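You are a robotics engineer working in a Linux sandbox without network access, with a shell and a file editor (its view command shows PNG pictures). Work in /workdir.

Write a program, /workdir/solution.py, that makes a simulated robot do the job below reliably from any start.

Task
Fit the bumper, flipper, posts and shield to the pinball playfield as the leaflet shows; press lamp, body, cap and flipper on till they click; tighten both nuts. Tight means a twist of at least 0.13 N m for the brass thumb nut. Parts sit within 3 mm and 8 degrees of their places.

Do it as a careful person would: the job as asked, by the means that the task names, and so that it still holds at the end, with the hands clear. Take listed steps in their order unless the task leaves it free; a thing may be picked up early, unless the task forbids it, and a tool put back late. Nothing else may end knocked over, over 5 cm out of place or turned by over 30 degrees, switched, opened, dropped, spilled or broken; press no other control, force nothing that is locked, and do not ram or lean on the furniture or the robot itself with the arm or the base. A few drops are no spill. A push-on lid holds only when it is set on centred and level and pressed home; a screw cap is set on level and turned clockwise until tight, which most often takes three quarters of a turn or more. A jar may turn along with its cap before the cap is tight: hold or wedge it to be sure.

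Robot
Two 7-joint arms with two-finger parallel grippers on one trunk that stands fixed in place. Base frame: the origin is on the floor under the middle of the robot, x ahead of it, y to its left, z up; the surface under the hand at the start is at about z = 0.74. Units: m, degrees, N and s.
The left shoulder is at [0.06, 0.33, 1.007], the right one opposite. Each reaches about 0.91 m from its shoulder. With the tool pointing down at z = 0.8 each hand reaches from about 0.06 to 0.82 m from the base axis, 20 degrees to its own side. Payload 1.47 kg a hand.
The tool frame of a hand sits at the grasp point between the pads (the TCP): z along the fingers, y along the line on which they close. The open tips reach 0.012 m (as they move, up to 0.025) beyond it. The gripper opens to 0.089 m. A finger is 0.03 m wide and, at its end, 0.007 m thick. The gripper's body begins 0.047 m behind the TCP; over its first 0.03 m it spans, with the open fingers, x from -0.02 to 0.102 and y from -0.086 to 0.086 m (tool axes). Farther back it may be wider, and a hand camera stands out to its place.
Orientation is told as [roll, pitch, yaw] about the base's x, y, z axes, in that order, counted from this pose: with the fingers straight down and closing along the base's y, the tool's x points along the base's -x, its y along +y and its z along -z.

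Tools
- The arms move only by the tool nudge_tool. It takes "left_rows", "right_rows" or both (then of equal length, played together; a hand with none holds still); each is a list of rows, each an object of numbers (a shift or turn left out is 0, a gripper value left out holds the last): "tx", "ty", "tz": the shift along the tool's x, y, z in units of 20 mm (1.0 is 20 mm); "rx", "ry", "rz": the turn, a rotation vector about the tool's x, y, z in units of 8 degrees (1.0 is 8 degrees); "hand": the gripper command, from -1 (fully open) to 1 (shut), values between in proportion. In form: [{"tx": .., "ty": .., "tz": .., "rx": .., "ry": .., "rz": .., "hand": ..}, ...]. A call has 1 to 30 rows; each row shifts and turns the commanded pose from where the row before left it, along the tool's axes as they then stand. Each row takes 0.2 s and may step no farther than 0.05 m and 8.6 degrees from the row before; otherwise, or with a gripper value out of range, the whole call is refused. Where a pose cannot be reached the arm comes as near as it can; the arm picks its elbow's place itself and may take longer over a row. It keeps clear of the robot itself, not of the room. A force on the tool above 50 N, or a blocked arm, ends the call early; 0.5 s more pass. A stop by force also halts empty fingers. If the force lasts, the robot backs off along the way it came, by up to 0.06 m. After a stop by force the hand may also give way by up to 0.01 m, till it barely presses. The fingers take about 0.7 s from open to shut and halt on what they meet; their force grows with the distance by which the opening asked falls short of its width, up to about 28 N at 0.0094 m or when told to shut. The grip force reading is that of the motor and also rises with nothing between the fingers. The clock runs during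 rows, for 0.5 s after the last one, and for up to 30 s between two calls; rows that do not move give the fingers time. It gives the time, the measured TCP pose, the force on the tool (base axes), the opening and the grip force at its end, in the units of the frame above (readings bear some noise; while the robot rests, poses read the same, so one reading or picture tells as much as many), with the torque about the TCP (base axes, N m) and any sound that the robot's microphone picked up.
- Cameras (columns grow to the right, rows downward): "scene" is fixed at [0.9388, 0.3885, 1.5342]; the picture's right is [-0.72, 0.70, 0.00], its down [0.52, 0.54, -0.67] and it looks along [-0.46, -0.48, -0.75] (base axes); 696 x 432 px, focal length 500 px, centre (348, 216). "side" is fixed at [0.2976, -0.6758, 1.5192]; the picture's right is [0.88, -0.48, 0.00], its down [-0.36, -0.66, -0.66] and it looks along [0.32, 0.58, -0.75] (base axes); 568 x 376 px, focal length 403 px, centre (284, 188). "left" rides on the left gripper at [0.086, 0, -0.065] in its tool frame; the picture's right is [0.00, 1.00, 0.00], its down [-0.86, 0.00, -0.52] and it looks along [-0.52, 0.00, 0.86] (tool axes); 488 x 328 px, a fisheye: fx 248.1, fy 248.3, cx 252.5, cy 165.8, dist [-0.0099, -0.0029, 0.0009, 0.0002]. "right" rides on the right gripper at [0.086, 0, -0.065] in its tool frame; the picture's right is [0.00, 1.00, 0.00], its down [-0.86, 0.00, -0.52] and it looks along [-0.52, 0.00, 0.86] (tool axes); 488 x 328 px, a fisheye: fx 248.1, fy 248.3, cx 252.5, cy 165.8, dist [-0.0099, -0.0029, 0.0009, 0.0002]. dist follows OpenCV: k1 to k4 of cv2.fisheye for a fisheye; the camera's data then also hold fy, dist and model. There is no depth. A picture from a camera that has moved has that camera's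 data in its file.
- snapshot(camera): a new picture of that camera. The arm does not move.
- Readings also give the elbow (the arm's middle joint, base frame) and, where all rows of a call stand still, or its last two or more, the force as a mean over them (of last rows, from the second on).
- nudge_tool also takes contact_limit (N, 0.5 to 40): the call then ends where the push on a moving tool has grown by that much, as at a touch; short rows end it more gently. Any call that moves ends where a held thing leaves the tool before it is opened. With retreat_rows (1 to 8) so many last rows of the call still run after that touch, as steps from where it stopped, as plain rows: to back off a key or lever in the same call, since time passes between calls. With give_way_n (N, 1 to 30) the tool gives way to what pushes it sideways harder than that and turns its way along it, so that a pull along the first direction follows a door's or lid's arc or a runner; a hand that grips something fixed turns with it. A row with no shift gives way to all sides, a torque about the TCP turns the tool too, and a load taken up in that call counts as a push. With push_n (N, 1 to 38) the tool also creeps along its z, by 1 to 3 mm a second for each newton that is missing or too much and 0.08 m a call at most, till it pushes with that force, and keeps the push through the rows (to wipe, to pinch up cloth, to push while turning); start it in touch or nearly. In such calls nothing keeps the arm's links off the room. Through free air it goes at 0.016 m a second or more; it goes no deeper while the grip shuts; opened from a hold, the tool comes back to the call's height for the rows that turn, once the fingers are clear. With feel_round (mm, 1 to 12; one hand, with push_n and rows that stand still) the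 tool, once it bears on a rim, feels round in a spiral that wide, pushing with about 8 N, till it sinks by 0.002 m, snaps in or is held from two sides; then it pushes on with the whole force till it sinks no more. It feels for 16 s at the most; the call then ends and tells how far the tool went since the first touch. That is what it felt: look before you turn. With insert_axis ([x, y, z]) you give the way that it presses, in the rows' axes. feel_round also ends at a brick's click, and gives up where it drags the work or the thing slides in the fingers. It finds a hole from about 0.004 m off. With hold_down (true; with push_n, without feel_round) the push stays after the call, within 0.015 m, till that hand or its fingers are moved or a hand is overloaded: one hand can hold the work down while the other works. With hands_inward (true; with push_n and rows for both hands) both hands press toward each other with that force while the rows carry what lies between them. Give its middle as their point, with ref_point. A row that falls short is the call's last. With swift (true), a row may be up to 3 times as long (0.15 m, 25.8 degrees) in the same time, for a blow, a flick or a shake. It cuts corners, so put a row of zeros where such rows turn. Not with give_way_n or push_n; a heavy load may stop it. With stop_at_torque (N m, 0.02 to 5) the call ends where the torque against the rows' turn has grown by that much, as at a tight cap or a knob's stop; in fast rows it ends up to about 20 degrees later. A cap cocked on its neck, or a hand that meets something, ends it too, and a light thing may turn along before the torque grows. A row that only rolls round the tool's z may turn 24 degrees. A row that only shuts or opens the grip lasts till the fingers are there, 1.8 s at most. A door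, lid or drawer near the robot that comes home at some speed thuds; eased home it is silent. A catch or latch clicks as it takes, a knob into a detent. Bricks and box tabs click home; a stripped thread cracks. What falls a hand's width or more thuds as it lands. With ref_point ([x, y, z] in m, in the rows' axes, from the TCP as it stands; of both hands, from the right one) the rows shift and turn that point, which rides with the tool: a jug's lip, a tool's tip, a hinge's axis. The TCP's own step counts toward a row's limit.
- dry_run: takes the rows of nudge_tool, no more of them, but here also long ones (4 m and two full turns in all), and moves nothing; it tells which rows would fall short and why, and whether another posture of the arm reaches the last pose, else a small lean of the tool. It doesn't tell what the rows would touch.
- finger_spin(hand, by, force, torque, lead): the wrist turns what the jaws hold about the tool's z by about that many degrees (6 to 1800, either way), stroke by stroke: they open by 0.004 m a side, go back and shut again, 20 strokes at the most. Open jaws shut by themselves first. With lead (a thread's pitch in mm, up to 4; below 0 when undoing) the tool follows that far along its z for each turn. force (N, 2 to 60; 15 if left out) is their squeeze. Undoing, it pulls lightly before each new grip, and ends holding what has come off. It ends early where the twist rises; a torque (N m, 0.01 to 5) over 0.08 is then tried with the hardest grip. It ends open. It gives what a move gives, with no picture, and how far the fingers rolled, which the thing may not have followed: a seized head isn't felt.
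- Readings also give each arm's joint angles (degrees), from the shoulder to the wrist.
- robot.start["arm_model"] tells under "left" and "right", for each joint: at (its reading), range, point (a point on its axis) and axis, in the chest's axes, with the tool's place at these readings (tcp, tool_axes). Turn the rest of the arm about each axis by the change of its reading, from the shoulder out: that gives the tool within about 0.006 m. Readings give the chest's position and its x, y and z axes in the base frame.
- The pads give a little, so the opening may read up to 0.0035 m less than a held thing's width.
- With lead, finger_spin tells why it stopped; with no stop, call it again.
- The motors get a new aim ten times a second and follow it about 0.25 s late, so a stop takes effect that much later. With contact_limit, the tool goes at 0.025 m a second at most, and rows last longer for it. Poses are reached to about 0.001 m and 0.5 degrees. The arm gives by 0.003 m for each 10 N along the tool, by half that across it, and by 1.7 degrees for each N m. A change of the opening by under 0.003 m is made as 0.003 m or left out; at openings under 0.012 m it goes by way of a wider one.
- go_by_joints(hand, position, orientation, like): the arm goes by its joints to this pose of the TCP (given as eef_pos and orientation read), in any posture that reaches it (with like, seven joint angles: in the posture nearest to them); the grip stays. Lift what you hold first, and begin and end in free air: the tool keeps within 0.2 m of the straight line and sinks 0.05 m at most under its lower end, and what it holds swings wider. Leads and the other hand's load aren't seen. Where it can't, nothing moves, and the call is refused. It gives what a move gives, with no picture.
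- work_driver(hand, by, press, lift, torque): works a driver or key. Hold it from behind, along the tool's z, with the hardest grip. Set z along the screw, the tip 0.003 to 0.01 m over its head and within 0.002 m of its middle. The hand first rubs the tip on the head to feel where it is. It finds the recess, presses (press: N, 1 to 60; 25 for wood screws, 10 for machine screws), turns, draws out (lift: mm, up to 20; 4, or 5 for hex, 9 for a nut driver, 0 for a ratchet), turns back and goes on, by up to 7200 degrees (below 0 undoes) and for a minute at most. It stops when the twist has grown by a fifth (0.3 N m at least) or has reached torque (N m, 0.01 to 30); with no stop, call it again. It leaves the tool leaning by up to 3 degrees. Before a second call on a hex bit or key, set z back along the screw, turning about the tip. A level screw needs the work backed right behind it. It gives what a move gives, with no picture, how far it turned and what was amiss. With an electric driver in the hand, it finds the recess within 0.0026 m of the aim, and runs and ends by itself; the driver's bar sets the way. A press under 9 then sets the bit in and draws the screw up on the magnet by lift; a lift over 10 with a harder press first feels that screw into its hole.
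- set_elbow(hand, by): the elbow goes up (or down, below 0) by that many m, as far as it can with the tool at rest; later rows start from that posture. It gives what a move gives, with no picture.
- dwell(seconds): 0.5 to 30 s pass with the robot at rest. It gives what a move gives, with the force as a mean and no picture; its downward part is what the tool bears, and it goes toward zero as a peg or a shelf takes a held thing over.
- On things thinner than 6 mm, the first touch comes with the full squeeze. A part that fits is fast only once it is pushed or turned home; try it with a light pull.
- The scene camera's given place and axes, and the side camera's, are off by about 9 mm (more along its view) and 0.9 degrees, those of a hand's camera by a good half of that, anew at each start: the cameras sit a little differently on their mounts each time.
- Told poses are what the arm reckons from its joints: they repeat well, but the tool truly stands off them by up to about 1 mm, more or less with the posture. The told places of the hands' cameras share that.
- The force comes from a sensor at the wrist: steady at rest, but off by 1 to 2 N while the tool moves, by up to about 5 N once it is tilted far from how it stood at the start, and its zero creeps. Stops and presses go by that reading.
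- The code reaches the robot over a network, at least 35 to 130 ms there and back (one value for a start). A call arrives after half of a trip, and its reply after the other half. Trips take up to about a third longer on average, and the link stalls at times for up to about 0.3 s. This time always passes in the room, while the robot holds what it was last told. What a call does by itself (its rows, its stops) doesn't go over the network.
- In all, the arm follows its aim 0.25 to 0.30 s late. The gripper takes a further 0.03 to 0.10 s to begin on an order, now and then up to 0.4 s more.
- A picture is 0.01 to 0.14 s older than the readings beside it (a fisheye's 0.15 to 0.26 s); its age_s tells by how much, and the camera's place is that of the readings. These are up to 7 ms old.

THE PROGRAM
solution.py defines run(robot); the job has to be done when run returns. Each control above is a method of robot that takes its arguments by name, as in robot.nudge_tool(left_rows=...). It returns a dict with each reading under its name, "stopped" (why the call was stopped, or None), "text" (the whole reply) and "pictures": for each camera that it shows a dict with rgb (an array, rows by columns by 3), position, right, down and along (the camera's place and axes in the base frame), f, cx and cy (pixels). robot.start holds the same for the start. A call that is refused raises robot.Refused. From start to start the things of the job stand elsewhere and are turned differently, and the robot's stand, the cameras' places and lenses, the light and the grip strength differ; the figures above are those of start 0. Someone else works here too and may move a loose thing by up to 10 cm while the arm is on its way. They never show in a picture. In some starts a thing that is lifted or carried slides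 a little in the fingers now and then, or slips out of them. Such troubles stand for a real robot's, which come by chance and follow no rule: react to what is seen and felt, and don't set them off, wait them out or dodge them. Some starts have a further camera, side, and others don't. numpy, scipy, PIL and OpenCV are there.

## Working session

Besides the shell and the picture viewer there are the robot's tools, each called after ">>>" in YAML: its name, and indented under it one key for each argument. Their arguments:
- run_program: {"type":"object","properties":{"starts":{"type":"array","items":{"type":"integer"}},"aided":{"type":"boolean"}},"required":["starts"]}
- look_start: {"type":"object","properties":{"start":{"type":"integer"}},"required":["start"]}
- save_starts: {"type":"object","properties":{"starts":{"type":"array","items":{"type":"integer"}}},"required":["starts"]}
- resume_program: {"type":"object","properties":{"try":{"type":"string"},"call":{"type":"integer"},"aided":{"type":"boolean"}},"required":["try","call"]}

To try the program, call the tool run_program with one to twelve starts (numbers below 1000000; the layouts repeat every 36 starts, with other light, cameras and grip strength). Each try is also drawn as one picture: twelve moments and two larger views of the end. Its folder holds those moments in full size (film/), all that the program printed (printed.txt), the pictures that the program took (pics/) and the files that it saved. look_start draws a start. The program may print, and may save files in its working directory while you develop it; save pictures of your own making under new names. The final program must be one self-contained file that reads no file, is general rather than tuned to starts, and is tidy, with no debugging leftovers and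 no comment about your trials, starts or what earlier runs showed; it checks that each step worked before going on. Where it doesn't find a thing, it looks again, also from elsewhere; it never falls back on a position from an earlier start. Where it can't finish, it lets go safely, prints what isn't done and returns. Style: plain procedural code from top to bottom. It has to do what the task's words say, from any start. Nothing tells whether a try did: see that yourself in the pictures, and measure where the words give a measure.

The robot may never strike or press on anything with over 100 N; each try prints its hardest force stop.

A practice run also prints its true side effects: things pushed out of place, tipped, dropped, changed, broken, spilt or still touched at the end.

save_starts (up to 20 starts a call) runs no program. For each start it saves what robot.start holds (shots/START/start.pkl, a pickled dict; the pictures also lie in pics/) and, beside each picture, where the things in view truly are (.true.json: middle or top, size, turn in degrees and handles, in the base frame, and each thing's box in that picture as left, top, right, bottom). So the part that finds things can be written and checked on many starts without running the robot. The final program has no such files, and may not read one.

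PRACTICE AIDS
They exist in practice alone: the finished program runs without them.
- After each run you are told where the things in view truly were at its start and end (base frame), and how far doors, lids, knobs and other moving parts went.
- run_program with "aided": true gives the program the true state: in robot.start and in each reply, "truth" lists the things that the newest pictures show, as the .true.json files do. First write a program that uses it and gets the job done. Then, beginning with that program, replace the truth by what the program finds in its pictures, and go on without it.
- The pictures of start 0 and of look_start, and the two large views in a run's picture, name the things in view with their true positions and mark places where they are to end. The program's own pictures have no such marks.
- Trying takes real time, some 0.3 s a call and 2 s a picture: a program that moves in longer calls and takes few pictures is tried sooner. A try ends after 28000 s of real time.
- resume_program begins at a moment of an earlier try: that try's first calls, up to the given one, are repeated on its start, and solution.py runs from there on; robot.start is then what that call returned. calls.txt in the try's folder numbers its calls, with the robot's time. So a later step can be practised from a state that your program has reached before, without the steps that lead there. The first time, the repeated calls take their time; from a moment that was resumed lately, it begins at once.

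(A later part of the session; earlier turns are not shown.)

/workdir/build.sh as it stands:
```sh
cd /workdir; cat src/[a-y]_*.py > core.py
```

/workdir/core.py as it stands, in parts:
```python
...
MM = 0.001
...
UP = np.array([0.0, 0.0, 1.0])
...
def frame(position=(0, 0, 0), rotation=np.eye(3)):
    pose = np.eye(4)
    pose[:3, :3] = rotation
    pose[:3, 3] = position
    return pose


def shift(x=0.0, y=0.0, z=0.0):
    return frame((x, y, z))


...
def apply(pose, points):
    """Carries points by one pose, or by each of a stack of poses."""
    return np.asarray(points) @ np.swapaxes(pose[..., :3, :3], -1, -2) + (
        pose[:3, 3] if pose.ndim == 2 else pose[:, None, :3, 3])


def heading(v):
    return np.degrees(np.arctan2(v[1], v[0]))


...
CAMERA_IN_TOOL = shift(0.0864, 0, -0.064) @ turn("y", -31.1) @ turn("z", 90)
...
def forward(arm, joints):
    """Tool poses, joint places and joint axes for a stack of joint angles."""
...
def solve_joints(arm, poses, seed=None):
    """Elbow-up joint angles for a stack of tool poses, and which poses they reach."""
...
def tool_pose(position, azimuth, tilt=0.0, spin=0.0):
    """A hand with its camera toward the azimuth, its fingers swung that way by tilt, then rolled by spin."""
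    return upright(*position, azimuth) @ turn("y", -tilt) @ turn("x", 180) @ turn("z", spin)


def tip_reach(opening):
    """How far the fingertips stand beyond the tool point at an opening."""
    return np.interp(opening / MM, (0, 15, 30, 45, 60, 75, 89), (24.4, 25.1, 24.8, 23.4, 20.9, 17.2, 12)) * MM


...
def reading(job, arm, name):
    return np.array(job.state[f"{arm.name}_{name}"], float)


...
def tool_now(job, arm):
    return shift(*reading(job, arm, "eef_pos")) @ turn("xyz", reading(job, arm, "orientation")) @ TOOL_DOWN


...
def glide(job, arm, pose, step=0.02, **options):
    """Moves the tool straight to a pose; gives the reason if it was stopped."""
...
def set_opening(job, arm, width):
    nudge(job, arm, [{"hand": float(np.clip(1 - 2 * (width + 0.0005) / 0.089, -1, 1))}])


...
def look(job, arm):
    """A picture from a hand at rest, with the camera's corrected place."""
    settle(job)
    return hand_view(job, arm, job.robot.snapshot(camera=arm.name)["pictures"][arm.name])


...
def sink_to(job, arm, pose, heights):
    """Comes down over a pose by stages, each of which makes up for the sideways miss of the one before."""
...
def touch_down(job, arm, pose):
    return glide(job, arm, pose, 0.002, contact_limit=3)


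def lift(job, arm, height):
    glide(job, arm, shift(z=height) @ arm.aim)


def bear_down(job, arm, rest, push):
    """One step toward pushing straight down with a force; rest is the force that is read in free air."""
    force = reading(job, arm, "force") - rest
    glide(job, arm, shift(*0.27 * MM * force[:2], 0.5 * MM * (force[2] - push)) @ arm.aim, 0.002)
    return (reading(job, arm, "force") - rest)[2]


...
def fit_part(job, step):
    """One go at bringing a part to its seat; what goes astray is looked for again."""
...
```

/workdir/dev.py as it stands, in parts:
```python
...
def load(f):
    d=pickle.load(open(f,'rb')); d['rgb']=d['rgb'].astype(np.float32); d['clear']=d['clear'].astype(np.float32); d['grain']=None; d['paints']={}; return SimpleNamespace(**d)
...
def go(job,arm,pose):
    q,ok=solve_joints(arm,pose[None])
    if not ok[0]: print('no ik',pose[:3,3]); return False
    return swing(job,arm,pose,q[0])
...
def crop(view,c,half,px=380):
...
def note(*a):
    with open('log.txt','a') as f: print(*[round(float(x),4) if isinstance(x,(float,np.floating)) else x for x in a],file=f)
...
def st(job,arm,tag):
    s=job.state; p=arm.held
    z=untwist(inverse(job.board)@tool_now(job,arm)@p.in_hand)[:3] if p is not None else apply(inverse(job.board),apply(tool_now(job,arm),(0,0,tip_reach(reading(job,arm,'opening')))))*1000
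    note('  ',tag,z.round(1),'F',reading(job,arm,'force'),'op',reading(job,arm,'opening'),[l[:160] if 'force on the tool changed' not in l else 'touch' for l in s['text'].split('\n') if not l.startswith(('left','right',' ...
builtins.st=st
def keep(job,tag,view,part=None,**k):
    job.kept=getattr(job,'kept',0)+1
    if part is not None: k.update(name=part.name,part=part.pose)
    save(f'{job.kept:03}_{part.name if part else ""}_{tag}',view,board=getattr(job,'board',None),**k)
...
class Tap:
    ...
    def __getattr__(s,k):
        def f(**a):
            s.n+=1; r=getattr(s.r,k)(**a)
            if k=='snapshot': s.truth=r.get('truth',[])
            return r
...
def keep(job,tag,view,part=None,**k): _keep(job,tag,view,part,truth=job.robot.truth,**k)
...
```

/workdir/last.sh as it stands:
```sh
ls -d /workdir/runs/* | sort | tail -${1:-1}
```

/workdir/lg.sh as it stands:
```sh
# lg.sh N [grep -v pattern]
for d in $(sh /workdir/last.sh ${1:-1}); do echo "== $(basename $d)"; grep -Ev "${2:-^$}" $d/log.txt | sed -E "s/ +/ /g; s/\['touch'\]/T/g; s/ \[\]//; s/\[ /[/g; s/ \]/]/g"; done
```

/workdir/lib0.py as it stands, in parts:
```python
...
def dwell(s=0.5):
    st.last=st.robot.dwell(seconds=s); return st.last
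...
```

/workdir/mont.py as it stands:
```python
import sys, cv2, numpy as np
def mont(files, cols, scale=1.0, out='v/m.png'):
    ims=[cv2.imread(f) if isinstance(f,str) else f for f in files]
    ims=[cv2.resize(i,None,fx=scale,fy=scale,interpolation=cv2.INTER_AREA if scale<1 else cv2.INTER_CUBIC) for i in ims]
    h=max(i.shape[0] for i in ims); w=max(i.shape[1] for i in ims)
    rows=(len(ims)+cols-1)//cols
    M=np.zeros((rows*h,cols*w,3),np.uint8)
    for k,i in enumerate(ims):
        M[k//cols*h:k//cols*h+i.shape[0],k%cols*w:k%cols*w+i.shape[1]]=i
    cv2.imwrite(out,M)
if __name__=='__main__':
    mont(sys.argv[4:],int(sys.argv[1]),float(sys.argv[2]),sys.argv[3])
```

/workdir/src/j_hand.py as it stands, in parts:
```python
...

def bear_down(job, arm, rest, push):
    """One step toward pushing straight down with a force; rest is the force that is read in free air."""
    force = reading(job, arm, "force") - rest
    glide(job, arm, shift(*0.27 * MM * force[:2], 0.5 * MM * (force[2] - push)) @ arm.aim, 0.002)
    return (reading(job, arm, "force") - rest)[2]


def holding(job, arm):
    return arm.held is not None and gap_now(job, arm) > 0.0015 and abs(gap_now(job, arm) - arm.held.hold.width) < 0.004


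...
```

```bash
cd /workdir; sh lg.sh 2 | grep -E "push|twist |top|direct|==" | sed -E "s/'stops so far: 1',?//; s/ \[\]//" | cut -c1-130 | awk '/direct/{h=$1;next} {if(h!=""){print "--",h;h=""} print}' | head -190
```

```text
== 015_start0
-- spring
 feel [-71.9 19.6 -0.4] F [0. -0.1 0.5] op 0.0216 ['the right tool went since the first touch: [-0.0005, -0.0004, -0.0186]', 'stop
-- lamp
 top [-72.5 19.8 51.2] F [0.1 0. -0.2] op 0.0 T
 push [-72.3 20.7 51.2] F [-0.3 0.3 2.5] op 0.0
 push [-71.9 20.5 51.1] F [-0.2 0.6 5.] op 0.0
 push [-71.9 20.9 51.] F [-1. 0.8 7.2] op 0.0
 push [-72. 21. 50.9] F [-1.2 0.4 9.5] op 0.0
 push [-71.8 21.3 50.8] F [-1.7 0.9 12.6] op 0.0
 push [-71.4 21.4 50.6] F [-1.4 1. 14.6] op 0.0
 push [-70.9 21.7 50.3] F [-1.7 1.1 16.7] op 0.0
 push [-70.7 21.6 50.3] F [-0.2 -0.1 18.3] op 0.0
 push [-70.5 21.8 50.1] F [-1. 0.5 20.7] op 0.0
 push [-70.5 21.9 50.1] F [-2.8 1.8 23.6] op 0.0
 push [-70.6 21.9 50.2] F [-2.1 1.1 25.3] op 0.0
 push [-70.7 22. 50.1] F [-1.7 0.6 26.8] op 0.0
 push [-70.6 22. 50.1] F [-3.3 1.5 29.5] op 0.0
 push [-70.9 22. 49.9] F [-2. 1.8 31.2] op 0.0
 push [-71. 21.9 49.9] F [-2.1 1.5 34.9] op 0.0
 push [-70.8 22.1 49.9] F [-3.3 2.1 37.3] op 0.0
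 push [-70.8 22. 49.9] F [-2.8 1.6 39.2] op 0.0
 !! 198 ['stopped in row 2 (left hand): the arm was blocked; the commanded pose is now the measured one']
 push [-70.4 22.4 50.4] F [-0.3 0.2 2.1] op 0.0 ['heard: snap',  'stopped in row 2 (left hand): the arm was blocked; the commanded
 eased [-73.1 20. 50.2] F [0.1 -0.2 0.3] op 0.0
-- body
 touch [-71.9 19.8 21.8] F [0. -0.1 0.2] op 0.0475 [ 'touch']
 top [-72. 20.6 52.2] F [0. 0. 0.7] op 0.0446 [ 'touch']
 push [-72.2 20.8 52.1] F [-0.8 -0.4 3.] op 0.0446
 push [-72.2 20.5 52.] F [0.2 -0.4 5.1] op 0.0446
 push [-72.4 20.8 51.9] F [-1.9 -0.6 7.8] op 0.0454
 push [-72.6 20.7 51.8] F [-1.4 -0.9 9.6] op 0.0454
 push [-72.7 20.7 51.9] F [1.4 0.4 9.6] op 0.0436
 push [-72.9 21.3 51.5] F [-3.3 -1.8 17.1] op 0.0457
 push [-73. 21. 52.] F [-3.6 -1.8 17.6] op 0.0418
 push [-73. 21. 51.9] F [-2.9 -1.3 19.6] op 0.0421
 push [-72.5 20.8 51.1] F [-1.2 -1. 20.2] op 0.0421 ['heard: snap', ]
 !! 240 ['stopped in row 7 (right hand): the held thing left the tool; the commanded pose is now the measured one']
 eased [-71.4 19.5 51.6] F [-0.3 -0.3 0.4] op 0.0443 [ 'stopped in row 7 (right hand): the held thing left the tool; the commanded
-- cap
 touch [-72. 20.3 47.3] F [0.1 0. 0.3] op 0.0562 [ 'touch']
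 top [-72.3 20.3 67.3] F [0.2 -0.2 -0.1] op 0.0 [ 'touch']
 push [-72.2 20.6 67.2] F [-0.4 0.2 2.4] op 0.0
 push [-72.2 20.5 67.1] F [0.1 -0.2 4.3] op 0.0
 push [-72.2 20.6 67.1] F [-0.9 0.3 6.7] op 0.0
 push [-72.1 20.6 67.] F [-2. 1.2 10.3] op 0.0
 push [-72.1 20.5 66.8] F [-1.2 1.1 12.2] op 0.0
 push [-72.5 20.2 66.] F [-2.5 1.2 14.6] op 0.0 ['heard: snap', ]
 eased [-72.7 20.2 66.7] F [0.1 -0.2 -0.2] op 0.0
-- flipper
 touch [87.6 -34. 14.] F [-0.3 -0.4 0.1] op 0.0241 [ 'touch']
 feel [80.4 -41.6 2.6] F [-4. -5.4 7.2] op 0.0241 ['the right tool went since the first touch: [-0.0065, 0.0084, 0.0]', ]
 touch [80.2 -41.8 2.9] F [0.3 -0.8 0.5] op 0.0241 [ 'touch']
 top [87.7 -33.4 24.2] F [0.2 -0.4 0.7] op 0.0 [ 'touch']
 push [87.6 -33.2 24.1] F [0.2 0.1 3.5] op 0.0
 push [87.7 -33. 24.1] F [-1.4 -0.6 6.9] op 0.0
 push [87.7 -33. 24.] F [-2.2 -1.8 10.3] op 0.0
 push [87.7 -33. 24.] F [-4.1 -2.6 13.9] op 0.0
 push [87.8 -33.1 23.9] F [-3.2 -1.2 17.2] op 0.0
 push [87.7 -33.1 23.9] F [-3.9 -2.4 20.4] op 0.0
 push [87.7 -33.1 23.9] F [-3.7 -2.1 23.2] op 0.0
 push [87.8 -33.2 23.8] F [-3.7 -1.5 25.8] op 0.0
 push [87.9 -33.2 23.7] F [-3.5 -1.8 28.3] op 0.0
 push [87.8 -33.2 23.2] F [-2.4 -1.2 30.5] op 0.0 ['heard: snap', ]
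 eased [88. -33.9 25.2] F [0.4 -0.4 0.5] op 0.0
-- post
 touch [57.6 59.2 0.1] F [0.3 -0.4 0.8] op 0.0148 [ 'touch']
-- post
 touch [102.1 18.3 -0.2] F [-0.1 -0.3 0.8] op 0.0148 [ 'touch']
-- post
 touch [107.9 62. 0.1] F [0.2 -0.1 0.8] op 0.0148 [ 'touch']
-- shield
 touch [89.5 46.5 24.1] F [-0.1 0. 0.6] op 0.0626 [ 'touch']
-- nut
 touch [102. 18.2 31.7] F [-0.1 0.1 0.5] op 0.0191 [ 'touch']
 stroke 120 0.020 [102.2 18.3 31.4] F [-0.4 0. 0.3] op 0.0191
 stroke 360 -0.010 [101.9 18.3 31.] F [0. 0.1 0.1] op 0.0202
 stroke 600 0.020 [102. 18.3 31.1] F [0.2 0.3 0.] op 0.0194
 stroke 840 0.030 [102.3 18.5 30.9] F [0.2 0.6 -0.1] op 0.0191
 stroke 1080 0.000 [102.5 18.2 31.] F [0.5 -0.2 -0.1] op 0.0202
 stroke 1320 0.010 [102.5 18.3 31.2] F [-1.4 -0.4 0.4] op 0.0194
 stroke 1560 -0.010 [102.2 18.7 31.2] F [-0.5 -0.4 0.] op 0.0191
 stroke 1800 -0.000 [102.3 18.4 31.5] F [-0.7 -0.2 -0.1] op 0.0202
 stroke 2040 -0.010 [101.9 18.7 31.1] F [0.1 0.1 -0.3] op 0.0194
 !! 478 ['stopped in row 15 (right hand): the torque grew by the amount asked; the commanded pose is now the measured on']
 stroke 2154 -0.070 [102.2 17.9 31.6] F [-0.9 0.1 -0.2] op 0.0191 [ 'stopped in row 15 (right hand): the torque grew by the amount
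 twist 2.5 0.060 [-0.5 -0.1 -0.4]
 twist 5.0 0.070 [-0.4 -0.1 -0.3]
 twist 7.5 0.120 [-0.4 -0.2 -0.5]
 twist 10.0 0.110 [-0.7 0.3 -0.1]
 twist 12.5 0.140 [0.1 0.2 -0.5]
 twist 15.0 0.140 [-0.2 -0.2 -0.3]
 twist 17.5 0.180 [-0.4 -0.2 -0.3]
 twist 20.0 0.180 [0.1 0.5 -0.4]
 twist 22.5 0.180 [-0.2 0. -0.5]
 twist 25.0 0.240 [-0.7 -0.1 -0.2]
-- nut
 touch [107.7 62.2 33.8] F [-0.7 0. -0.5] op 0.0202 [ 'touch']
 stroke 120 -0.002 [108.4 61.7 34.3] F [-0.3 0.3 -0.5] op 0.0202
 stroke 360 -0.029 [109.1 62.3 33.9] F [-0.9 2.1 -0.6] op 0.0202
 stroke 600 -0.004 [109.2 62.5 34.4] F [-0.6 0.5 -0.6] op 0.0191
 stroke 840 0.022 [109.3 64.2 34.8] F [1.1 2.6 -0.5] op 0.0194
 stroke 1080 0.027 [109.8 64.7 35.4] F [1.6 2.6 -0.5] op 0.0202
 stroke 1320 0.009 [110. 65.8 35.5] F [-0.3 1.6 -0.4] op 0.0191
 !! 537 ['stopped in row 8 (right hand): the held thing left the tool; the commanded pose is now the measured one']
 stroke 1383 0.031 [109.4 66.7 38.] F [-1.1 0.1 0.7] op 0.0 [ 'stopped in row 8 (right hand): the held thing left the tool; the co
 twist 2.5 0.000 [-0.1 0. -0.6]
 twist 5.0 -0.019 [-0.1 0.1 -0.3]
 twist 7.5 0.002 [-0.2 0.2 -0.9]
 twist 10.0 0.001 [-0.1 0.2 -0.7]
 twist 12.5 0.011 [-0.2 0.1 -0.6]
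 twist 15.0 -0.009 [-0.2 0. -0.5]
 twist 17.5 0.002 [-0.3 0.1 -0.7]
 twist 20.0 0.002 [-0.4 0.1 -0.6]
 twist 22.5 0.000 [-0.2 -0.1 -0.6]
 twist 25.0 0.002 [-0.4 0. -0.6]
 twist 27.5 -0.008 [-0.4 0. -0.3]
 twist 30.0 -0.010 [-0.2 -0.1 -0.4]
 twist 32.5 0.012 [-0.4 0. -0.5]
 twist 35.0 0.002 [-0.4 0. -0.4]
 twist 37.5 0.010 [-0.5 -0.2 -0.5]
 twist 40.0 -0.010 [-0.1 0. -0.5]
 stroke 1583 0.011 [105.5 57.2 38.5] F [-0.2 -0.1 -0.6] op 0.0
 stroke 1823 0.030 [104.7 57.9 39.2] F [0. 0. -0.7] op 0.0
 stroke 2063 0.020 [104.6 57.1 39.8] F [0. 0. -0.5] op 0.0
 stroke 2303 0.024 [104.2 57.4 40.] F [-0.2 -0.5 -0.4] op 0.0
 stroke 2543 0.020 [103.5 57.8 39.9] F [0. 0. -0.6] op 0.0
 stroke 2783 0.001 [102.5 57.5 40.5] F [-0.1 -0.1 -0.6] op 0.0
 stroke 3023 0.020 [101.9 57.4 41.] F [0. 0. -0.6] op 0.0
 stroke 3263 0.012 [101.9 58.1 41.7] F [-0.1 -0.3 -0.7] op 0.0
 stroke 3503 -0.009 [100.7 57.7 41.5] F [-0.2 0. -0.7] op 0.0
== 015_start3
-- spring
 feel [-72.5 20.1 -0.6] F [-0.1 -0.1 0.4] op 0.0217 ['the left tool went since the first touch: [-0.0006, 0.0002, -0.0192]', 'stop
-- lamp
 top [-71.5 19.9 51.3] F [-0.2 0.2 0.2] op 0.0 T
 push [-71. 20. 51.3] F [-0.8 0.3 3.3] op 0.0
 push [-70.6 20.1 51.1] F [-1.4 0.4 7.] op 0.0
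 push [-70.6 20.2 51.] F [-2. 0.3 10.6] op 0.0
 push [-69.7 20.3 51.1] F [-2.3 0.3 14.1] op 0.0
 push [-69.4 20.7 50.7] F [-2.1 0.6 16.8] op 0.0
 push [-69. 20.9 50.3] F [-2.1 0.2 20.1] op 0.0
 push [-69. 20.9 50.3] F [-3. 0.1 23.9] op 0.0
 push [-68.8 20.8 50.2] F [-4.3 1.7 28.1] op 0.0
 push [-68.9 20.8 50.1] F [-2.7 -0.2 30.4] op 0.0
 push [-68.9 20.8 50.1] F [-5. 0. 34.8] op 0.0
 push [-69.1 20.6 49.9] F [-3. 1.1 37.7] op 0.0
 push [-69.1 20.9 49.9] F [-4.8 0.1 41.6] op 0.0
-- body
 top [-71.7 20.1 52.8] F [-0.2 0. 0.7] op 0.0448 T
 push [-71.5 20.3 52.7] F [-1.4 0.4 4.1] op 0.0448
 push [-71.4 20.2 52.6] F [-2.1 0.1 7.9] op 0.0451
 push [-72.9 20.1 48.] F [1.4 -0.9 -0.3] op 0.0479
 push [-72.1 19.8 47.7] F [-1. 0.9 6.1] op 0.0479
 push [-71.7 20. 47.6] F [-2.2 0.2 9.7] op 0.0479
 push [-71.6 20.1 47.5] F [-2.7 -0.2 13.] op 0.0479
 push [-70.9 20.1 45.3] F [-1.5 1.6 12.2] op 0.0479
 push [-71.1 20.3 43.4] F [-0.4 -0.4 12.5] op 0.0479
 push [-70.7 20.1 41.3] F [-0.2 1.1 12.6] op 0.0479
 push [-70.8 20.2 39.] F [-0.3 -0.6 13.1] op 0.0479
 push [-70.5 20.1 37.2] F [1. 0.7 13.5] op 0.0479
 push [-70.6 20.1 35.1] F [-0.8 -0.5 13.2] op 0.0479
 push [-70.6 20.1 34.8] F [-0.3 -0.8 15.6] op 0.0479
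 push [-70.8 20.1 30.3] F [1. 1.8 13.4] op 0.0476
 push [-70.4 20.3 29.3] F [-1.7 0.2 15.8] op 0.0476
 push [-70.4 20.3 27.2] F [0.3 1.5 15.9] op 0.0476
 push [-70.4 20.3 26.9] F [-2.3 0.5 21.] op 0.0476
 push [-70.4 20.3 26.8] F [-2.4 0.5 24.8] op 0.0476
 push [-70.3 20.3 26.7] F [-4.4 1.3 29.2] op 0.0476
 push [-70.5 20.2 26.6] F [-4.1 1.2 32.4] op 0.0479
 push [-70.5 20. 26.4] F [-3.9 1.2 35.9] op 0.0483
 push [-70.4 19.6 26.] F [-3.7 1.7 39.3] op 0.0486
 push [-70.4 19.3 25.8] F [-1.1 -0.7 39.5] op 0.0497
 push [-70.5 18.4 25.] F [-0.5 0.7 40.] op 0.0508
-- cap
 top [-72.1 19.4 64.2] F [0.2 0. 0.2] op 0.0 T
 push [-71.9 19.4 64.2] F [-1.2 0.2 4.2] op 0.0
 push [-71.8 19.5 64.2] F [-1.9 0.2 7.9] op 0.0
 push [-71.7 19.5 64.2] F [-3.5 0.5 12.] op 0.0
 push [-71.6 19.5 64.1] F [-4.7 0.4 17.3] op 0.0
 push [-71.6 19.6 64.1] F [-5.2 0.5 20.8] op 0.0
 push [-71.9 19.4 64.1] F [-3. 1.3 22.6] op 0.0
 push [-71.7 19.6 64.1] F [-4.8 0.4 26.6] op 0.0
 push [-71.9 19.6 64.1] F [-3.4 -0.3 29.2] op 0.0
 push [-72. 19.3 64.1] F [-4. 1.4 34.6] op 0.0
 push [-72. 19.4 64.3] F [-3.9 1.4 37.4] op 0.0
 push [-72.1 19.6 64.2] F [-4.3 -0.1 41.3] op 0.0
-- flipper
 top [88.4 -34. 24.6] F [0.2 -0.1 0.6] op 0.0 T
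 push [88.7 -34. 24.6] F [-0.7 0.1 3.6] op 0.0
```

```bash
cd /workdir; sed -n 438,456p runs/015_start0/calls.txt | cut -c1-260; ls runs/015_start3/film
```

```text
438 648.7 s nudge_tool
439 650.4 s nudge_tool
440 654.0 s nudge_tool
441 655.0 s nudge_tool
442 658.1 s nudge_tool
443 659.0 s nudge_tool
444 666.8 s nudge_tool
445 667.8 s nudge_tool
446 670.8 s nudge_tool
447 671.8 s nudge_tool
448 679.1 s nudge_tool
449 680.1 s nudge_tool
450 683.4 s nudge_tool
451 684.4 s nudge_tool
452 692.3 s nudge_tool
453 693.2 s nudge_tool
454 696.2 s nudge_tool
455 697.2 s nudge_tool
456 703.8 s nudge_tool
00_0s.png
01_37s.png
02_59s.png
03_110s.png
04_157s.png
05_195s.png
06_278s.png
07_344s.png
08_472s.png
09_651s.png
10_724s.png
11_817s.png
```

```bash
cd /workdir; ls runs/015_start3/*.pk runs/015_start0/*.pk | xargs -n1 basename | tr '\n' ' '
cat >> dev.py <<'E'
def resume(robot,d,n):
    job=SimpleNamespace(**pickle.load(open(f'/workdir/runs/{d}/job_{n:03}.pk','rb')))
    job.robot=Tap(robot); job.robot.n=n; job.state=robot.start
    if 'left_eef_pos' not in job.state: job.state=job.robot.dwell(seconds=0.5)
    return job
E
sed -i "s/if not l.startswith(('left','right','chest','clock'))/if not l.startswith(('left','right','chest','clock','stops so'))/" dev.py
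cat > solution.py <<'E'
import sys; sys.path.insert(0,'/workdir')
from dev import *
def run(robot):
    job=resume(robot,'015_start3',N)
    step=job.steps[4]; fit_part(job,step)
    arm=job.arms['left']; op=0.016
    top=apply(job.board@step.seat,(0,0,0.032))
    tool=tool_pose(top,heading(arm.aim[:,0]))@shift(z=-tip_reach(op))
    set_opening(job,arm,op)
    glide(job,arm,shift(z=0.02)@tool)
    o=job.arms['right']; 
    p=tool_pose(top,45,55)@frame(-apply(CAMERA_IN_TOOL,(0,-0.04,0.26))); go(job,o,p)
    tool=sink_to(job,arm,tool,(0.012,0.006)); rest=reading(job,arm,'force')
    keep(job,'side',look(job,o)); keep(job,'own',look(job,arm))
    touch_down(job,arm,shift(z=-0.022)@tool); st(job,arm,'touch')
    keep(job,'side',look(job,o)); keep(job,'own',look(job,arm))
    start=arm.aim; push=0
    for i in range(12):
        push=bear_down(job,arm,rest,min(push+4.5,35)); st(job,arm,'push'); note('     sag',((arm.aim-tool_now(job,arm))[:3,3]*1e3).round(1))
    keep(job,'side',look(job,o)); keep(job,'own',look(job,arm))
    glide(job,arm,start,0.003); st(job,arm,'eased')
    for i in range(6): lift(job,arm,0.003); st(job,arm,'up')
    keep(job,'side',look(job,o))
E
grep -n "^body" -B3 runs/015_start3/log.txt | head; awk '$2>285 && $2<292' runs/015_start3/calls.txt
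```

```text
job_065.pk job_088.pk job_110.pk job_141.pk job_200.pk job_241.pk job_279.pk job_327.pk job_348.pk job_369.pk job_404.pk job_425.pk job_496.pk job_065.pk job_090.pk job_111.pk job_139.pk job_198.pk job_253.pk job_295.pk job_335.pk job_361.pk job_382.pk job_403.pk job_426.pk 65-   push [-69.1  20.6  49.9] F [-3.   1.1 37.7] op 0.0 []
66-   push [-69.1  20.9  49.9] F [-4.8  0.1 41.6] op 0.0 []
67-   eased [-71.9  19.8  52.1] F [-0.1 -0.2 -0.3] op 0.0 ['heard: snap']
68:body left direct 1.5 tilts 0 0 t 289.5
195 285.7 s nudge_tool
196 288.3 s nudge_tool
197 289.5 s nudge_tool
198 291.0 s nudge_tool
```

```bash
cd /workdir; head -4 runs/015_start3/calls.txt; sed -n 63,67p runs/015_start3/calls.txt; grep -c . runs/015_start3/calls.txt; grep -i refus runs/015_start3/calls.txt | head -3
sed -i 's/s.n+=1; r=getattr(s.r,k)(\*\*a)/r=getattr(s.r,k)(**a); s.n+=1/' dev.py; sed -i "s/'015_start3',N/'015_start3',198/" solution.py
```

```text
1 2.1 s nudge_tool
2 5.7 s go_by_joints
3 8.3 s go_by_joints
4 9.4 s dwell
63 82.5 s go_by_joints
64 83.5 s dwell
65 83.6 s snapshot
66 97.2 s nudge_tool
67 99.4 s go_by_joints
508
```

>>> resume_program:
  try: "015_start3"
  call: 197
  aided: true

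```text
start 3: the program ran to its end; ended at 354 s after 57 calls; force stops 1, the hardest at 50 N; side effects: none; picture: runs/016_start3/film.png
truly, at the start (base frame, m): pinball playfield piece middle [0.508, 0.243, 0.775], turned -15.0 degrees; skirt spring middle [0.417, 0.061, 0.744], turned 143.0 degrees; yellow bumper skirt middle [0.411, 0.563, 0.748], turned -94.0 degrees; kicker ring middle [0.627, 0.628, 0.762], turned 64.0 degrees; green star post middle [0.638, 0.026, 0.752], turned -14.0 degrees; green star post middle [0.709, 0.068, 0.752], turned -91.0 degrees; green star post middle [0.486, 0.052, 0.752], turned 4.0 degrees; orange slingshot shield middle [0.562, -0.021, 0.759], turned -80.0 degrees; orange bumper lamp middle [0.33, 0.526, 0.746], turned -12.0 degrees; white bumper body middle [0.494, 0.459, 0.755], turned -173.0 degrees; red bumper cap middle [0.407, 0.431, 0.75], turned -72.0 degrees; flipper bat middle [0.464, -0.024, 0.751], turned -27.0 degrees; brass thumb nut middle [0.447, -0.159, 0.746], turned 45.0 degrees; brass thumb nut middle [0.64, 0.081, 0.746], turned -157.0 degrees; round oak rest middle [0.569, -0.026, 0.749], turned -80.0 degrees; cracked player middle [0.458, 0.716, 0.75], turned -82.0 degrees
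truly, at the end (base frame, m): pinball playfield piece middle [0.503, 0.244, 0.775], turned -14.0 degrees; skirt spring middle [0.439, 0.281, 0.778], turned 176.0 degrees; yellow bumper skirt middle [0.439, 0.281, 0.785], turned -133.0 degrees; kicker ring middle [0.438, 0.28, 0.782], turned -15.0 degrees; green star post middle [0.638, 0.026, 0.752], turned -14.0 degrees; green star post middle [0.709, 0.068, 0.752], turned -91.0 degrees; green star post middle [0.486, 0.052, 0.752], turned 4.0 degrees; orange slingshot shield middle [0.562, -0.021, 0.759], turned -80.0 degrees; orange bumper lamp middle [0.438, 0.281, 0.812], turned 159.0 degrees; white bumper body middle [0.438, 0.281, 0.811], turned 84.0 degrees; red bumper cap middle [0.407, 0.431, 0.75], turned -72.0 degrees; flipper bat middle [0.464, -0.024, 0.751], turned -27.0 degrees; brass thumb nut middle [0.447, -0.159, 0.746], turned 45.0 degrees; brass thumb nut middle [0.64, 0.081, 0.746], turned -157.0 degrees; drilled oak block middle [0.645, 0.527, 0.749], turned -74.0 degrees; round oak rest middle [0.569, -0.026, 0.749], turned -80.0 degrees
```

```bash
cd /workdir; sh lg.sh 1 | cut -c1-200; cat > /tmp/a.py <<'E'
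import sys; sys.path.insert(0,'/workdir')
from dev import *
ims=[]
for f in sorted(glob.glob('runs/016_start3/*side.pkl'))+sorted(glob.glob('runs/016_start3/*own.pkl')):
    v=load(f); im,pr=crop(v,apply(v.board,(-0.072,0.02,0.06)),0.05,400); ims.append((255*(im/255)**0.6).astype(np.uint8))
mont(ims,4)
E
python3 /tmp/a.py
```

```text
== 016_start3
body left direct 1.5 tilts 0 0 t 289.7
 resight 0.91 [0.4 -0.1 -0. 0. 0. -0.]
 board 309 0.83 [0.1 0.1 0.2 0. 0. -0.]
 inhand 0.75 [-0. 0. 0.2 -0.1 0.2 0.] true [0.5 -0.3 0.4] tilt 0
 touch [-72.1 19.9 22.1] F [-0.2 0.1 0.5] op 0.0479 T
 board 319 0.85 [-0.1 -0. -0.1 0. 0. 0.]
 seated 0.75 true [0.8 -0.1 1.4] tilt 0
 touch [-71.7 19.9 51.1] F [0. -0.4 0.1] op 0.0164 T
 push [-71.5 19.9 51.] F [0.1 -0.5 3.1] op 0.0164
 sag [-0.2 -0.1 -2.3]
 push [-71.1 19.9 50.5] F [-1. -0.3 6.1] op 0.0161
 sag [-0.7 -0. -4.]
 push [-72. 19.1 46.] F [0.6 -0.3 2.3] op 0.0164
 sag [-0.1 0.5 -1.8]
 push [-71.7 19.2 44.5] F [0.2 -0.1 4.1] op 0.0161
 sag [-0.4 0.4 -2.5]
 push [-71.5 19.4 44.4] F [-1.4 0.2 8.1] op 0.0157
 sag [-0.6 0.3 -4.7]
 push [-71.4 19.6 44.4] F [-2.8 0.3 13.8] op 0.0157
 sag [-1.3 0.2 -6.9]
 push [-71.3 19.8 44.3] F [-4.8 0.9 18.1] op 0.0157
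 sag [-2.3 0.2 -9.1]
 push [-71.3 19.8 44.2] F [-3. 0.3 20.6] op 0.0157
 sag [-3.6 0.5 -11.2]
 push [-71.3 19.3 44.1] F [-2.6 0.6 23.8] op 0.015
 sag [-4.4 1.1 -13.4]
 push [-71.5 19.7 43.1] F [-2.3 0.9 25.5] op 0.0157 ['heard: snap']
 sag [-5.1 0.8 -14.6]
 push [-71.5 19.5 43.1] F [-3.4 2. 29.4] op 0.015
 sag [-5.8 1.2 -16.9]
 push [-71.5 20.5 41.9] F [-2.1 1.1 29.9] op 0.0164
 sag [-6.9 0.9 -17.9]
 eased [-72.9 19. 49.2] F [-0.9 -0.1 -7.3] op 0.0161
 up [-72.3 19.2 52.1] F [0.6 -0.8 -7.8] op 0.0161
 up [-72.4 19.1 55.1] F [0.1 -0.3 -7.3] op 0.0161
 up [-72.2 19.3 58.] F [0.2 -0.3 -7.5] op 0.0161
 up [-72. 19.2 61.2] F [0.8 -0.2 -8.] op 0.0161
 up [-71.9 19.4 64.4] F [0.5 -0.3 -7.7] op 0.0161
 up [-72.5 19.1 68.7] F [0.3 -0.2 0.] op 0.0168
```

View /workdir/v/m.png

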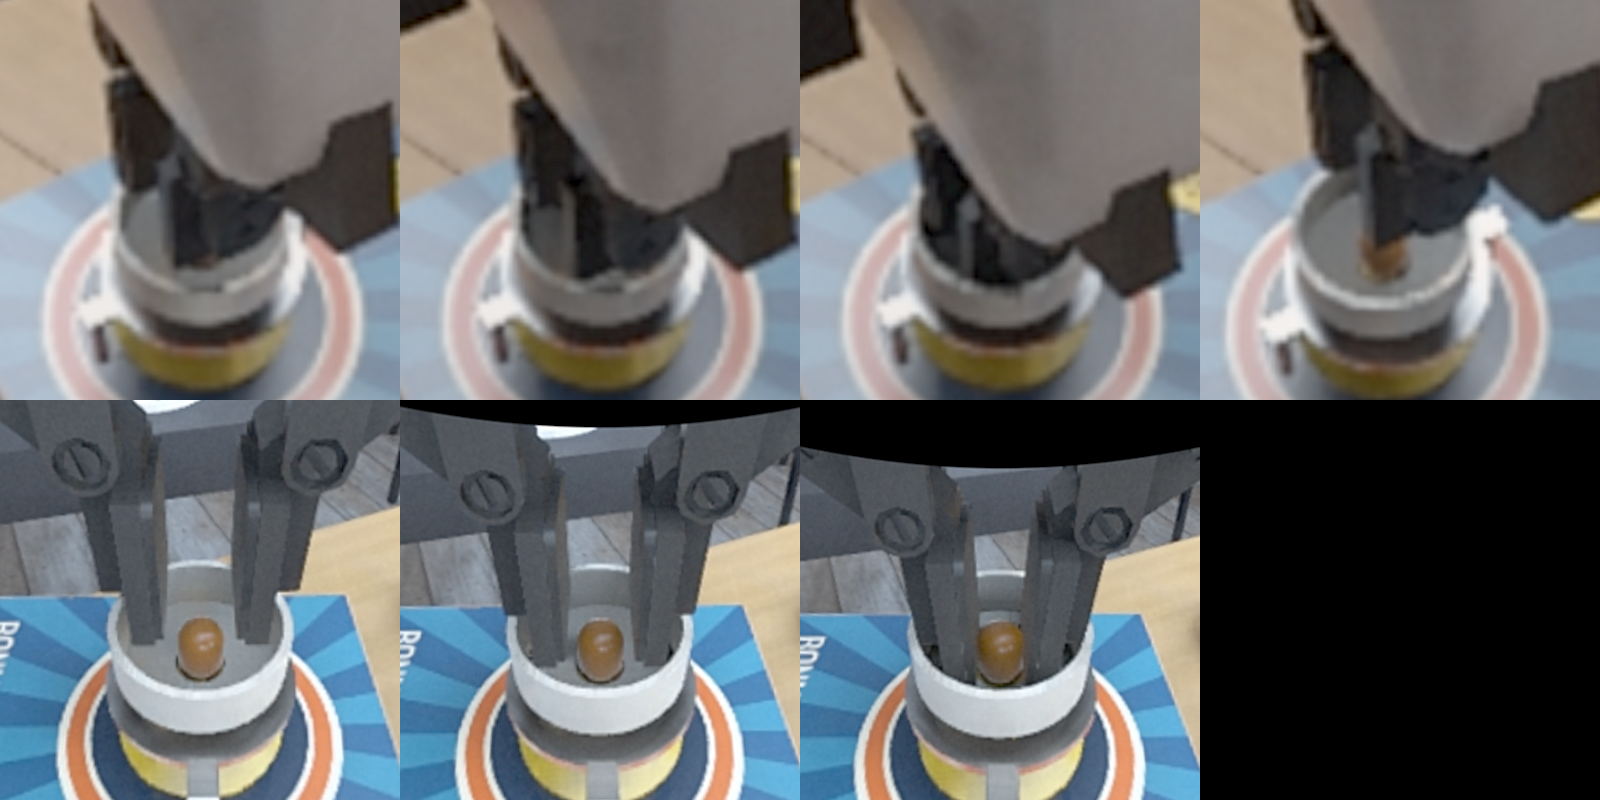

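```bash
cd /workdir; for d in runs/01[1-4]_*; do [ -f $d/log.txt ] && { echo $d; awk '/^body/{f=1} /^cap/{f=0} f' $d/log.txt | grep -E "push|press|top|eas" | sed -E 's/ +/ /g' | cut -c1-110; }; done | head -70; grep -n "force" runs/016_start3/printed.txt | head -3
```

```text
runs/011_start0
runs/012_start0
runs/013_start0
runs/013_start3
runs/014_start0
runs/014_start2
 ease [-72.8 19.9 22.1] F [ 0.4 -2.5 1.1] op 0.048 []
 ease [-72.2 17.8 22.2] F [-0.3 -0.7 1.3] op 0.048 []
 ease [-71.4 16. 22. ] F [ 0.1 -0.4 0.8] op 0.048 []
 top [-72.1 20.1 53.5] F [-0.5 0.2 0.5] op 0.04 ['touch']
 push 14 [-71.8 21.1 51.8] F [-0.9 0.7 12.2] op 0.0328 ['heard: snap']
 push 1 [-73. 19.1 52.2] F [-0.1 0.2 0.6] op 0.0396 []
runs/014_start4
 feel 4s [-71.2 19.3 22.4] F [-0.1 0.3 1.3] op 0.0476 ['the left tool went since the first touch: [-0.0009, 0.
 ease [-71.7 19.1 22.4] F [0.1 0.2 0.5] op 0.0476 []
 ease [-71.7 19.4 22.3] F [ 0.9 -0.8 3.1] op 0.0476 []
 ease [-71.3 19.2 22.3] F [ 0.8 -0.7 0.5] op 0.0476 []
 top [-71.9 19.6 53.7] F [0.2 0. 0.6] op 0.0396 ['touch']
 push 14 [-72.5 19. 51.8] F [-1.1 0.6 13.1] op 0.0405 ['heard: snap']
 push 1 [-70.9 20.9 52.3] F [-0.2 0.1 1.7] op 0.0393 []
```

```bash
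cd /workdir; cat > /tmp/a.py <<'E'
import sys; sys.path.insert(0,'/workdir')
from dev import *
v=load(sorted(glob.glob('runs/016_start3/*own.pkl'))[1])
job=SimpleNamespace(**pickle.load(open('runs/015_start3/job_198.pk','rb'))); arm=job.arms['left']
q,ok=solve_joints(arm,v.tool[None]); print(q,ok,v.tool[:3,3])
t,p,a=forward(arm,q); J=np.cross(a[0],t[0,:3,3]-p[0]); print(p[0],'\n',J); print(J.T@J)
print(job.state['text'])
E
python3 /tmp/a.py
```

```text
[[  7.398  -4.971  -0.001 143.664  -0.015  41.4    -7.59 ]] [ True] [0.444 0.28  0.85 ]
[[0.06  0.33  1.007]
 [0.06  0.33  1.007]
 [0.035 0.333 1.299]
 [0.087 0.326 1.303]
 [0.369 0.29  1.097]
 [0.369 0.29  1.097]
 [0.444 0.28  1.   ]] 
 [[-0.05  -0.383 -0.   ]
 [-0.155  0.02  -0.387]
 [-0.048 -0.369 -0.   ]
 [-0.449  0.058 -0.36 ]
 [-0.014 -0.105 -0.   ]
 [-0.245  0.032 -0.076]
 [ 0.    -0.    -0.   ]]
[[ 0.291  0.001  0.24 ]
 [ 0.001  0.299 -0.031]
 [ 0.24  -0.031  0.285]]Traceback (most recent call last):
  File "/tmp/a.py", line 7, in <module>
    print(job.state['text'])
          ^^^^^^^^^
AttributeError: 'types.SimpleNamespace' object has no attribute 'state'
```

```bash
cd /workdir; python3 - <<'E'
import re
p='src/j_hand.py'; s=open(p).read()
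old=s[s.index('def bear_down'):s.index('def holding')]
new='''def compliance(job, arm):
    """How far the tool gives way for each newton on it, by its own spring and by those of the joints."""
    (tool,), (places,), (axes,) = forward(arm, reading(job, arm, "joint angles")[None])
    levers = np.cross(axes, tool[:3, 3] - places)
    return (levers.T @ levers + 0.15 * (np.eye(3) + np.outer(tool[:3, 2], tool[:3, 2]))) * MM


def bear_down(job, arm, rest, push, over=None):
    """One step toward pushing straight down with a force, if asked over a place; gives the push.

    The rest is the force that is read in free air.
    """
    change = 0.9 * compliance(job, arm) @ (reading(job, arm, "force") - rest - push * UP)
    if over is not None:
        change[:2] += 0.7 * (over - reading(job, arm, "eef_pos")[:2])
    glide(job, arm, frame(change) @ arm.aim, 0.002)
    return (reading(job, arm, "force") - rest)[2]


'''
open(p,'w').write(s.replace(old,new))
E
./build.sh
cat > solution.py <<'E'
import sys; sys.path.insert(0,'/workdir')
from dev import *
def run(robot):
    job=resume(robot,'015_start3',198)
    step=job.steps[4]; fit_part(job,step)
    arm=job.arms['left']; az=heading(arm.aim[:,0])
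    for op,off in ((0.035,(0,0)),(0.031,(0,0)),(0.035,(0.0015,0.0015)),(0.031,(0.0015,0.0015)),(0.038,(0.001,0.001))):
        note('OP',op,off)
        top=apply(job.board@step.seat,(0,0,0.032))
        tool=tool_pose(top,az)@shift(*off,-tip_reach(op))
        glide(job,arm,shift(z=0.015)@tool)
        set_opening(job,arm,op)
        tool=sink_to(job,arm,tool,(0.008,0.004)); rest=reading(job,arm,'force')
        touch_down(job,arm,shift(z=-0.005)@tool); st(job,arm,'touch')
        start=arm.aim; push=0
        for i in range(7):
            push=bear_down(job,arm,rest,min(push+7,40),tool[:2,3]); st(job,arm,f"push g{job.state['left_finger_force']}")
            if tool_now(job,arm)[2,3]<tool[2,3]-0.004: break
        glide(job,arm,start,0.003); st(job,arm,'eased')
E
```

```text
(no output)
```

>>> resume_program:
  try: "015_start3"
  call: 197
  aided: true

```text
start 3: the program ran to its end; ended at 403 s after 85 calls; force stops 0; side effects: pop body is still touched; picture: runs/017_start3/film.png
truly, at the start (base frame, m): pinball playfield piece middle [0.508, 0.243, 0.775], turned -15.0 degrees; skirt spring middle [0.417, 0.061, 0.744], turned 143.0 degrees; yellow bumper skirt middle [0.411, 0.563, 0.748], turned -94.0 degrees; kicker ring middle [0.627, 0.628, 0.762], turned 64.0 degrees; green star post middle [0.638, 0.026, 0.752], turned -14.0 degrees; green star post middle [0.709, 0.068, 0.752], turned -91.0 degrees; green star post middle [0.486, 0.052, 0.752], turned 4.0 degrees; orange slingshot shield middle [0.562, -0.021, 0.759], turned -80.0 degrees; orange bumper lamp middle [0.33, 0.526, 0.746], turned -12.0 degrees; white bumper body middle [0.494, 0.459, 0.755], turned -173.0 degrees; red bumper cap middle [0.407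, 0.431, 0.75], turned -72.0 degrees; flipper bat middle [0.464, -0.024, 0.751], turned -27.0 degrees; brass thumb nut middle [0.447, -0.159, 0.746], turned 45.0 degrees; brass thumb nut middle [0.64, 0.081, 0.746], turned -157.0 degrees; round oak rest middle [0.569, -0.026, 0.749], turned -80.0 degrees; cracked player middle [0.458, 0.716, 0.75], turned -82.0 degrees
truly, at the end (base frame, m): pinball playfield piece middle [0.508, 0.244, 0.775], turned -15.0 degrees; yellow bumper skirt middle [0.444, 0.282, 0.785], turned -139.0 degrees; kicker ring middle [0.444, 0.281, 0.782], turned -15.0 degrees; green star post middle [0.638, 0.026, 0.752], turned -14.0 degrees; green star post middle [0.709, 0.068, 0.752], turned -91.0 degrees; green star post middle [0.486, 0.052, 0.752], turned 4.0 degrees; orange slingshot shield middle [0.562, -0.021, 0.759], turned -80.0 degrees; orange bumper lamp middle [0.444, 0.282, 0.812], turned 159.0 degrees; white bumper body middle [0.444, 0.282, 0.811], turned 81.0 degrees; red bumper cap middle [0.407, 0.431, 0.75], turned -72.0 degrees; flipper bat middle [0.464, -0.024, 0.751], turned -27.0 degrees; brass thumb nut middle [0.447, -0.159, 0.746], turned 45.0 degrees; brass thumb nut middle [0.64, 0.081, 0.746], turned -157.0 degrees; drilled oak block middle [0.645, 0.527, 0.749], turned -74.0 degrees; round oak rest middle [0.569, -0.026, 0.749], turned -80.0 degrees; pinball leaflet middle [0.879, 0.244, 0.873], turned -85.0 degrees
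```

```bash
cd /workdir; sh lg.sh 1 | tail -n +8 | cut -c1-160
```

```text
 seated 0.75 true [0.8 -0.2 1.4] tilt 0
OP 0.035 (0, 0)
 touch [-71.5 20.2 53.3] F [0. -0.5 0.5] op 0.036 T
 push g0.1 [-71.5 20.2 53.2] F [0.5 -0.7 4.7] op 0.036
 push g1.4 [-71.5 20.2 53.] F [-0.5 -0.7 11.7] op 0.0364
 push g2.4 [-71.8 18.5 50.9] F [-0.4 -2.2 14.4] op 0.0367 ['heard: snap']
 push g3.3 [-71.7 19. 51.3] F [-1.1 -3.3 21.8] op 0.0336
 push g5.1 [-71.8 18.8 51.2] F [0.1 -3.1 26.3] op 0.0343
 push g7.5 [-71.8 18.7 51.] F [-1.7 -2. 33.6] op 0.0336
 push g8.6 [-72.3 18. 50.9] F [-1.1 -3.5 39.6] op 0.0336
 !! 232 ['stopped in row 10 (left hand): the held thing left the tool; the commanded pose is now the measured one']
 eased [-72.3 20.4 52.9] F [0.3 -0.3 -0.2] op 0.0353 ['stopped in row 10 (left hand): the held thing left the tool; the commanded pose is now the measured one']
OP 0.031 (0, 0)
 touch [-71.5 19.6 52.] F [-0.3 -0.3 0.6] op 0.0311 T
 push g0.1 [-71.6 19.7 51.9] F [0.8 -2.4 4.8] op 0.0311
 push g0.9 [-71.6 19.7 51.9] F [1.8 -1. 10.9] op 0.0311
 push g1.5 [-71.6 19.8 51.7] F [0.8 -0.9 16.2] op 0.0315
 push g3.1 [-71.6 20. 51.7] F [-0.2 -0.8 21.9] op 0.0325
 push g3.7 [-71.7 18.8 51.2] F [-0.8 -3. 28.1] op 0.029
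 push g6.0 [-71.7 17.9 50.8] F [-2.8 -1.5 35.8] op 0.0301
 push g6.1 [-71.6 18. 50.8] F [-1. -4.7 38.5] op 0.0304
 !! 245 ['stopped in row 9 (left hand): the held thing left the tool; the commanded pose is now the measured one']
 eased [-71.9 20.2 51.8] F [-0.1 -0.1 0.5] op 0.0311 ['stopped in row 9 (left hand): the held thing left the tool; the commanded pose is now the measured one']
OP 0.035 (0.0015, 0.0015)
 touch [-70.6 19.2 52.] F [0.1 -0.6 0.3] op 0.0353 T
 push g0.9 [-70.6 18.9 51.9] F [-1.2 1.4 7.8] op 0.0357
 push g1.4 [-70.6 18.8 51.9] F [-0.2 1. 12.1] op 0.036
 push g5.8 [-70. 16.2 51.1] F [-3.6 -3.3 19.3] op 0.0333
 push g5.0 [-69.9 16.1 50.9] F [-4.1 -3.8 26.1] op 0.0336
 push g6.4 [-69.9 15.5 50.7] F [-2.5 -4.9 31.7] op 0.0343
 !! 256 ['stopped in row 3 (left hand): the held thing left the tool; the commanded pose is now the measured one']
 push g0.0 [-70.9 11.8 48.2] F [-1.5 -0.4 3.6] op 0.0364 ['stopped in row 3 (left hand): the held thing left the tool; the commanded pose is now the measured on
 eased [-70.1 19.2 51.7] F [-3.2 -0.6 5.9] op 0.0353
OP 0.031 (0.0015, 0.0015)
 touch [-69.7 18.2 51.8] F [-0.4 0.3 0.4] op 0.0311 T
 push g0.0 [-70. 18.1 51.6] F [1.3 -1.8 4.8] op 0.0311
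 push g0.8 [-69.8 18.3 51.6] F [2.9 -0.7 8.8] op 0.0311
 push g2.2 [-69.8 18.2 51.6] F [1.6 -0.6 14.2] op 0.0318
 push g3.8 [-70.1 15.4 50.3] F [-0.2 -5.8 18.8] op 0.0333
 !! 267 ['stopped in row 1 (left hand): the held thing left the tool; the commanded pose is now the measured one']
 push g0.1 [-70.8 14.1 51.3] F [-1.3 1.1 3.] op 0.0308 ['stopped in row 1 (left hand): the held thing left the tool; the commanded pose is now the measured one'
 push g0.5 [-70.6 14.7 50.9] F [-3.2 -2.7 9.7] op 0.0311
 push g2.2 [-70.7 15. 50.9] F [-1.6 -5.1 15.2] op 0.0318
 eased [-69.7 17.3 51.7] F [-2.6 -1.3 4.] op 0.0315
OP 0.038 (0.001, 0.001)
 touch [-70.3 19.4 51.9] F [0. 0.1 0.2] op 0.0388 T
 push g0.5 [-70.3 19.4 51.9] F [0.7 -0.4 6.5] op 0.0392
 push g1.3 [-70.3 18.3 51.6] F [1.1 -2.7 11.2] op 0.0392
 push g4.4 [-70.3 17.9 51.8] F [-1.5 -2.2 19.2] op 0.0343
 push g4.5 [-70.3 18. 51.5] F [-0.4 -2.8 23.6] op 0.0367
 push g6.4 [-70.2 17.6 51.3] F [-0.5 -3.2 29.7] op 0.0374
 push g0.1 [-70.3 17.4 50.7] F [4.1 -2.8 29.4] op 0.0395
 push g0.1 [-70.2 17.4 50.4] F [2.1 -3.7 32.6] op 0.0416
 !! 283 ['stopped in row 6 (left hand): the held thing left the tool; the commanded pose is now the measured one']
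 eased [-70.2 16.7 51.5] F [-1.5 0.1 2.6] op 0.0343 ['stopped in row 6 (left hand): the held thing left the tool; the commanded pose is now the measured one']
```

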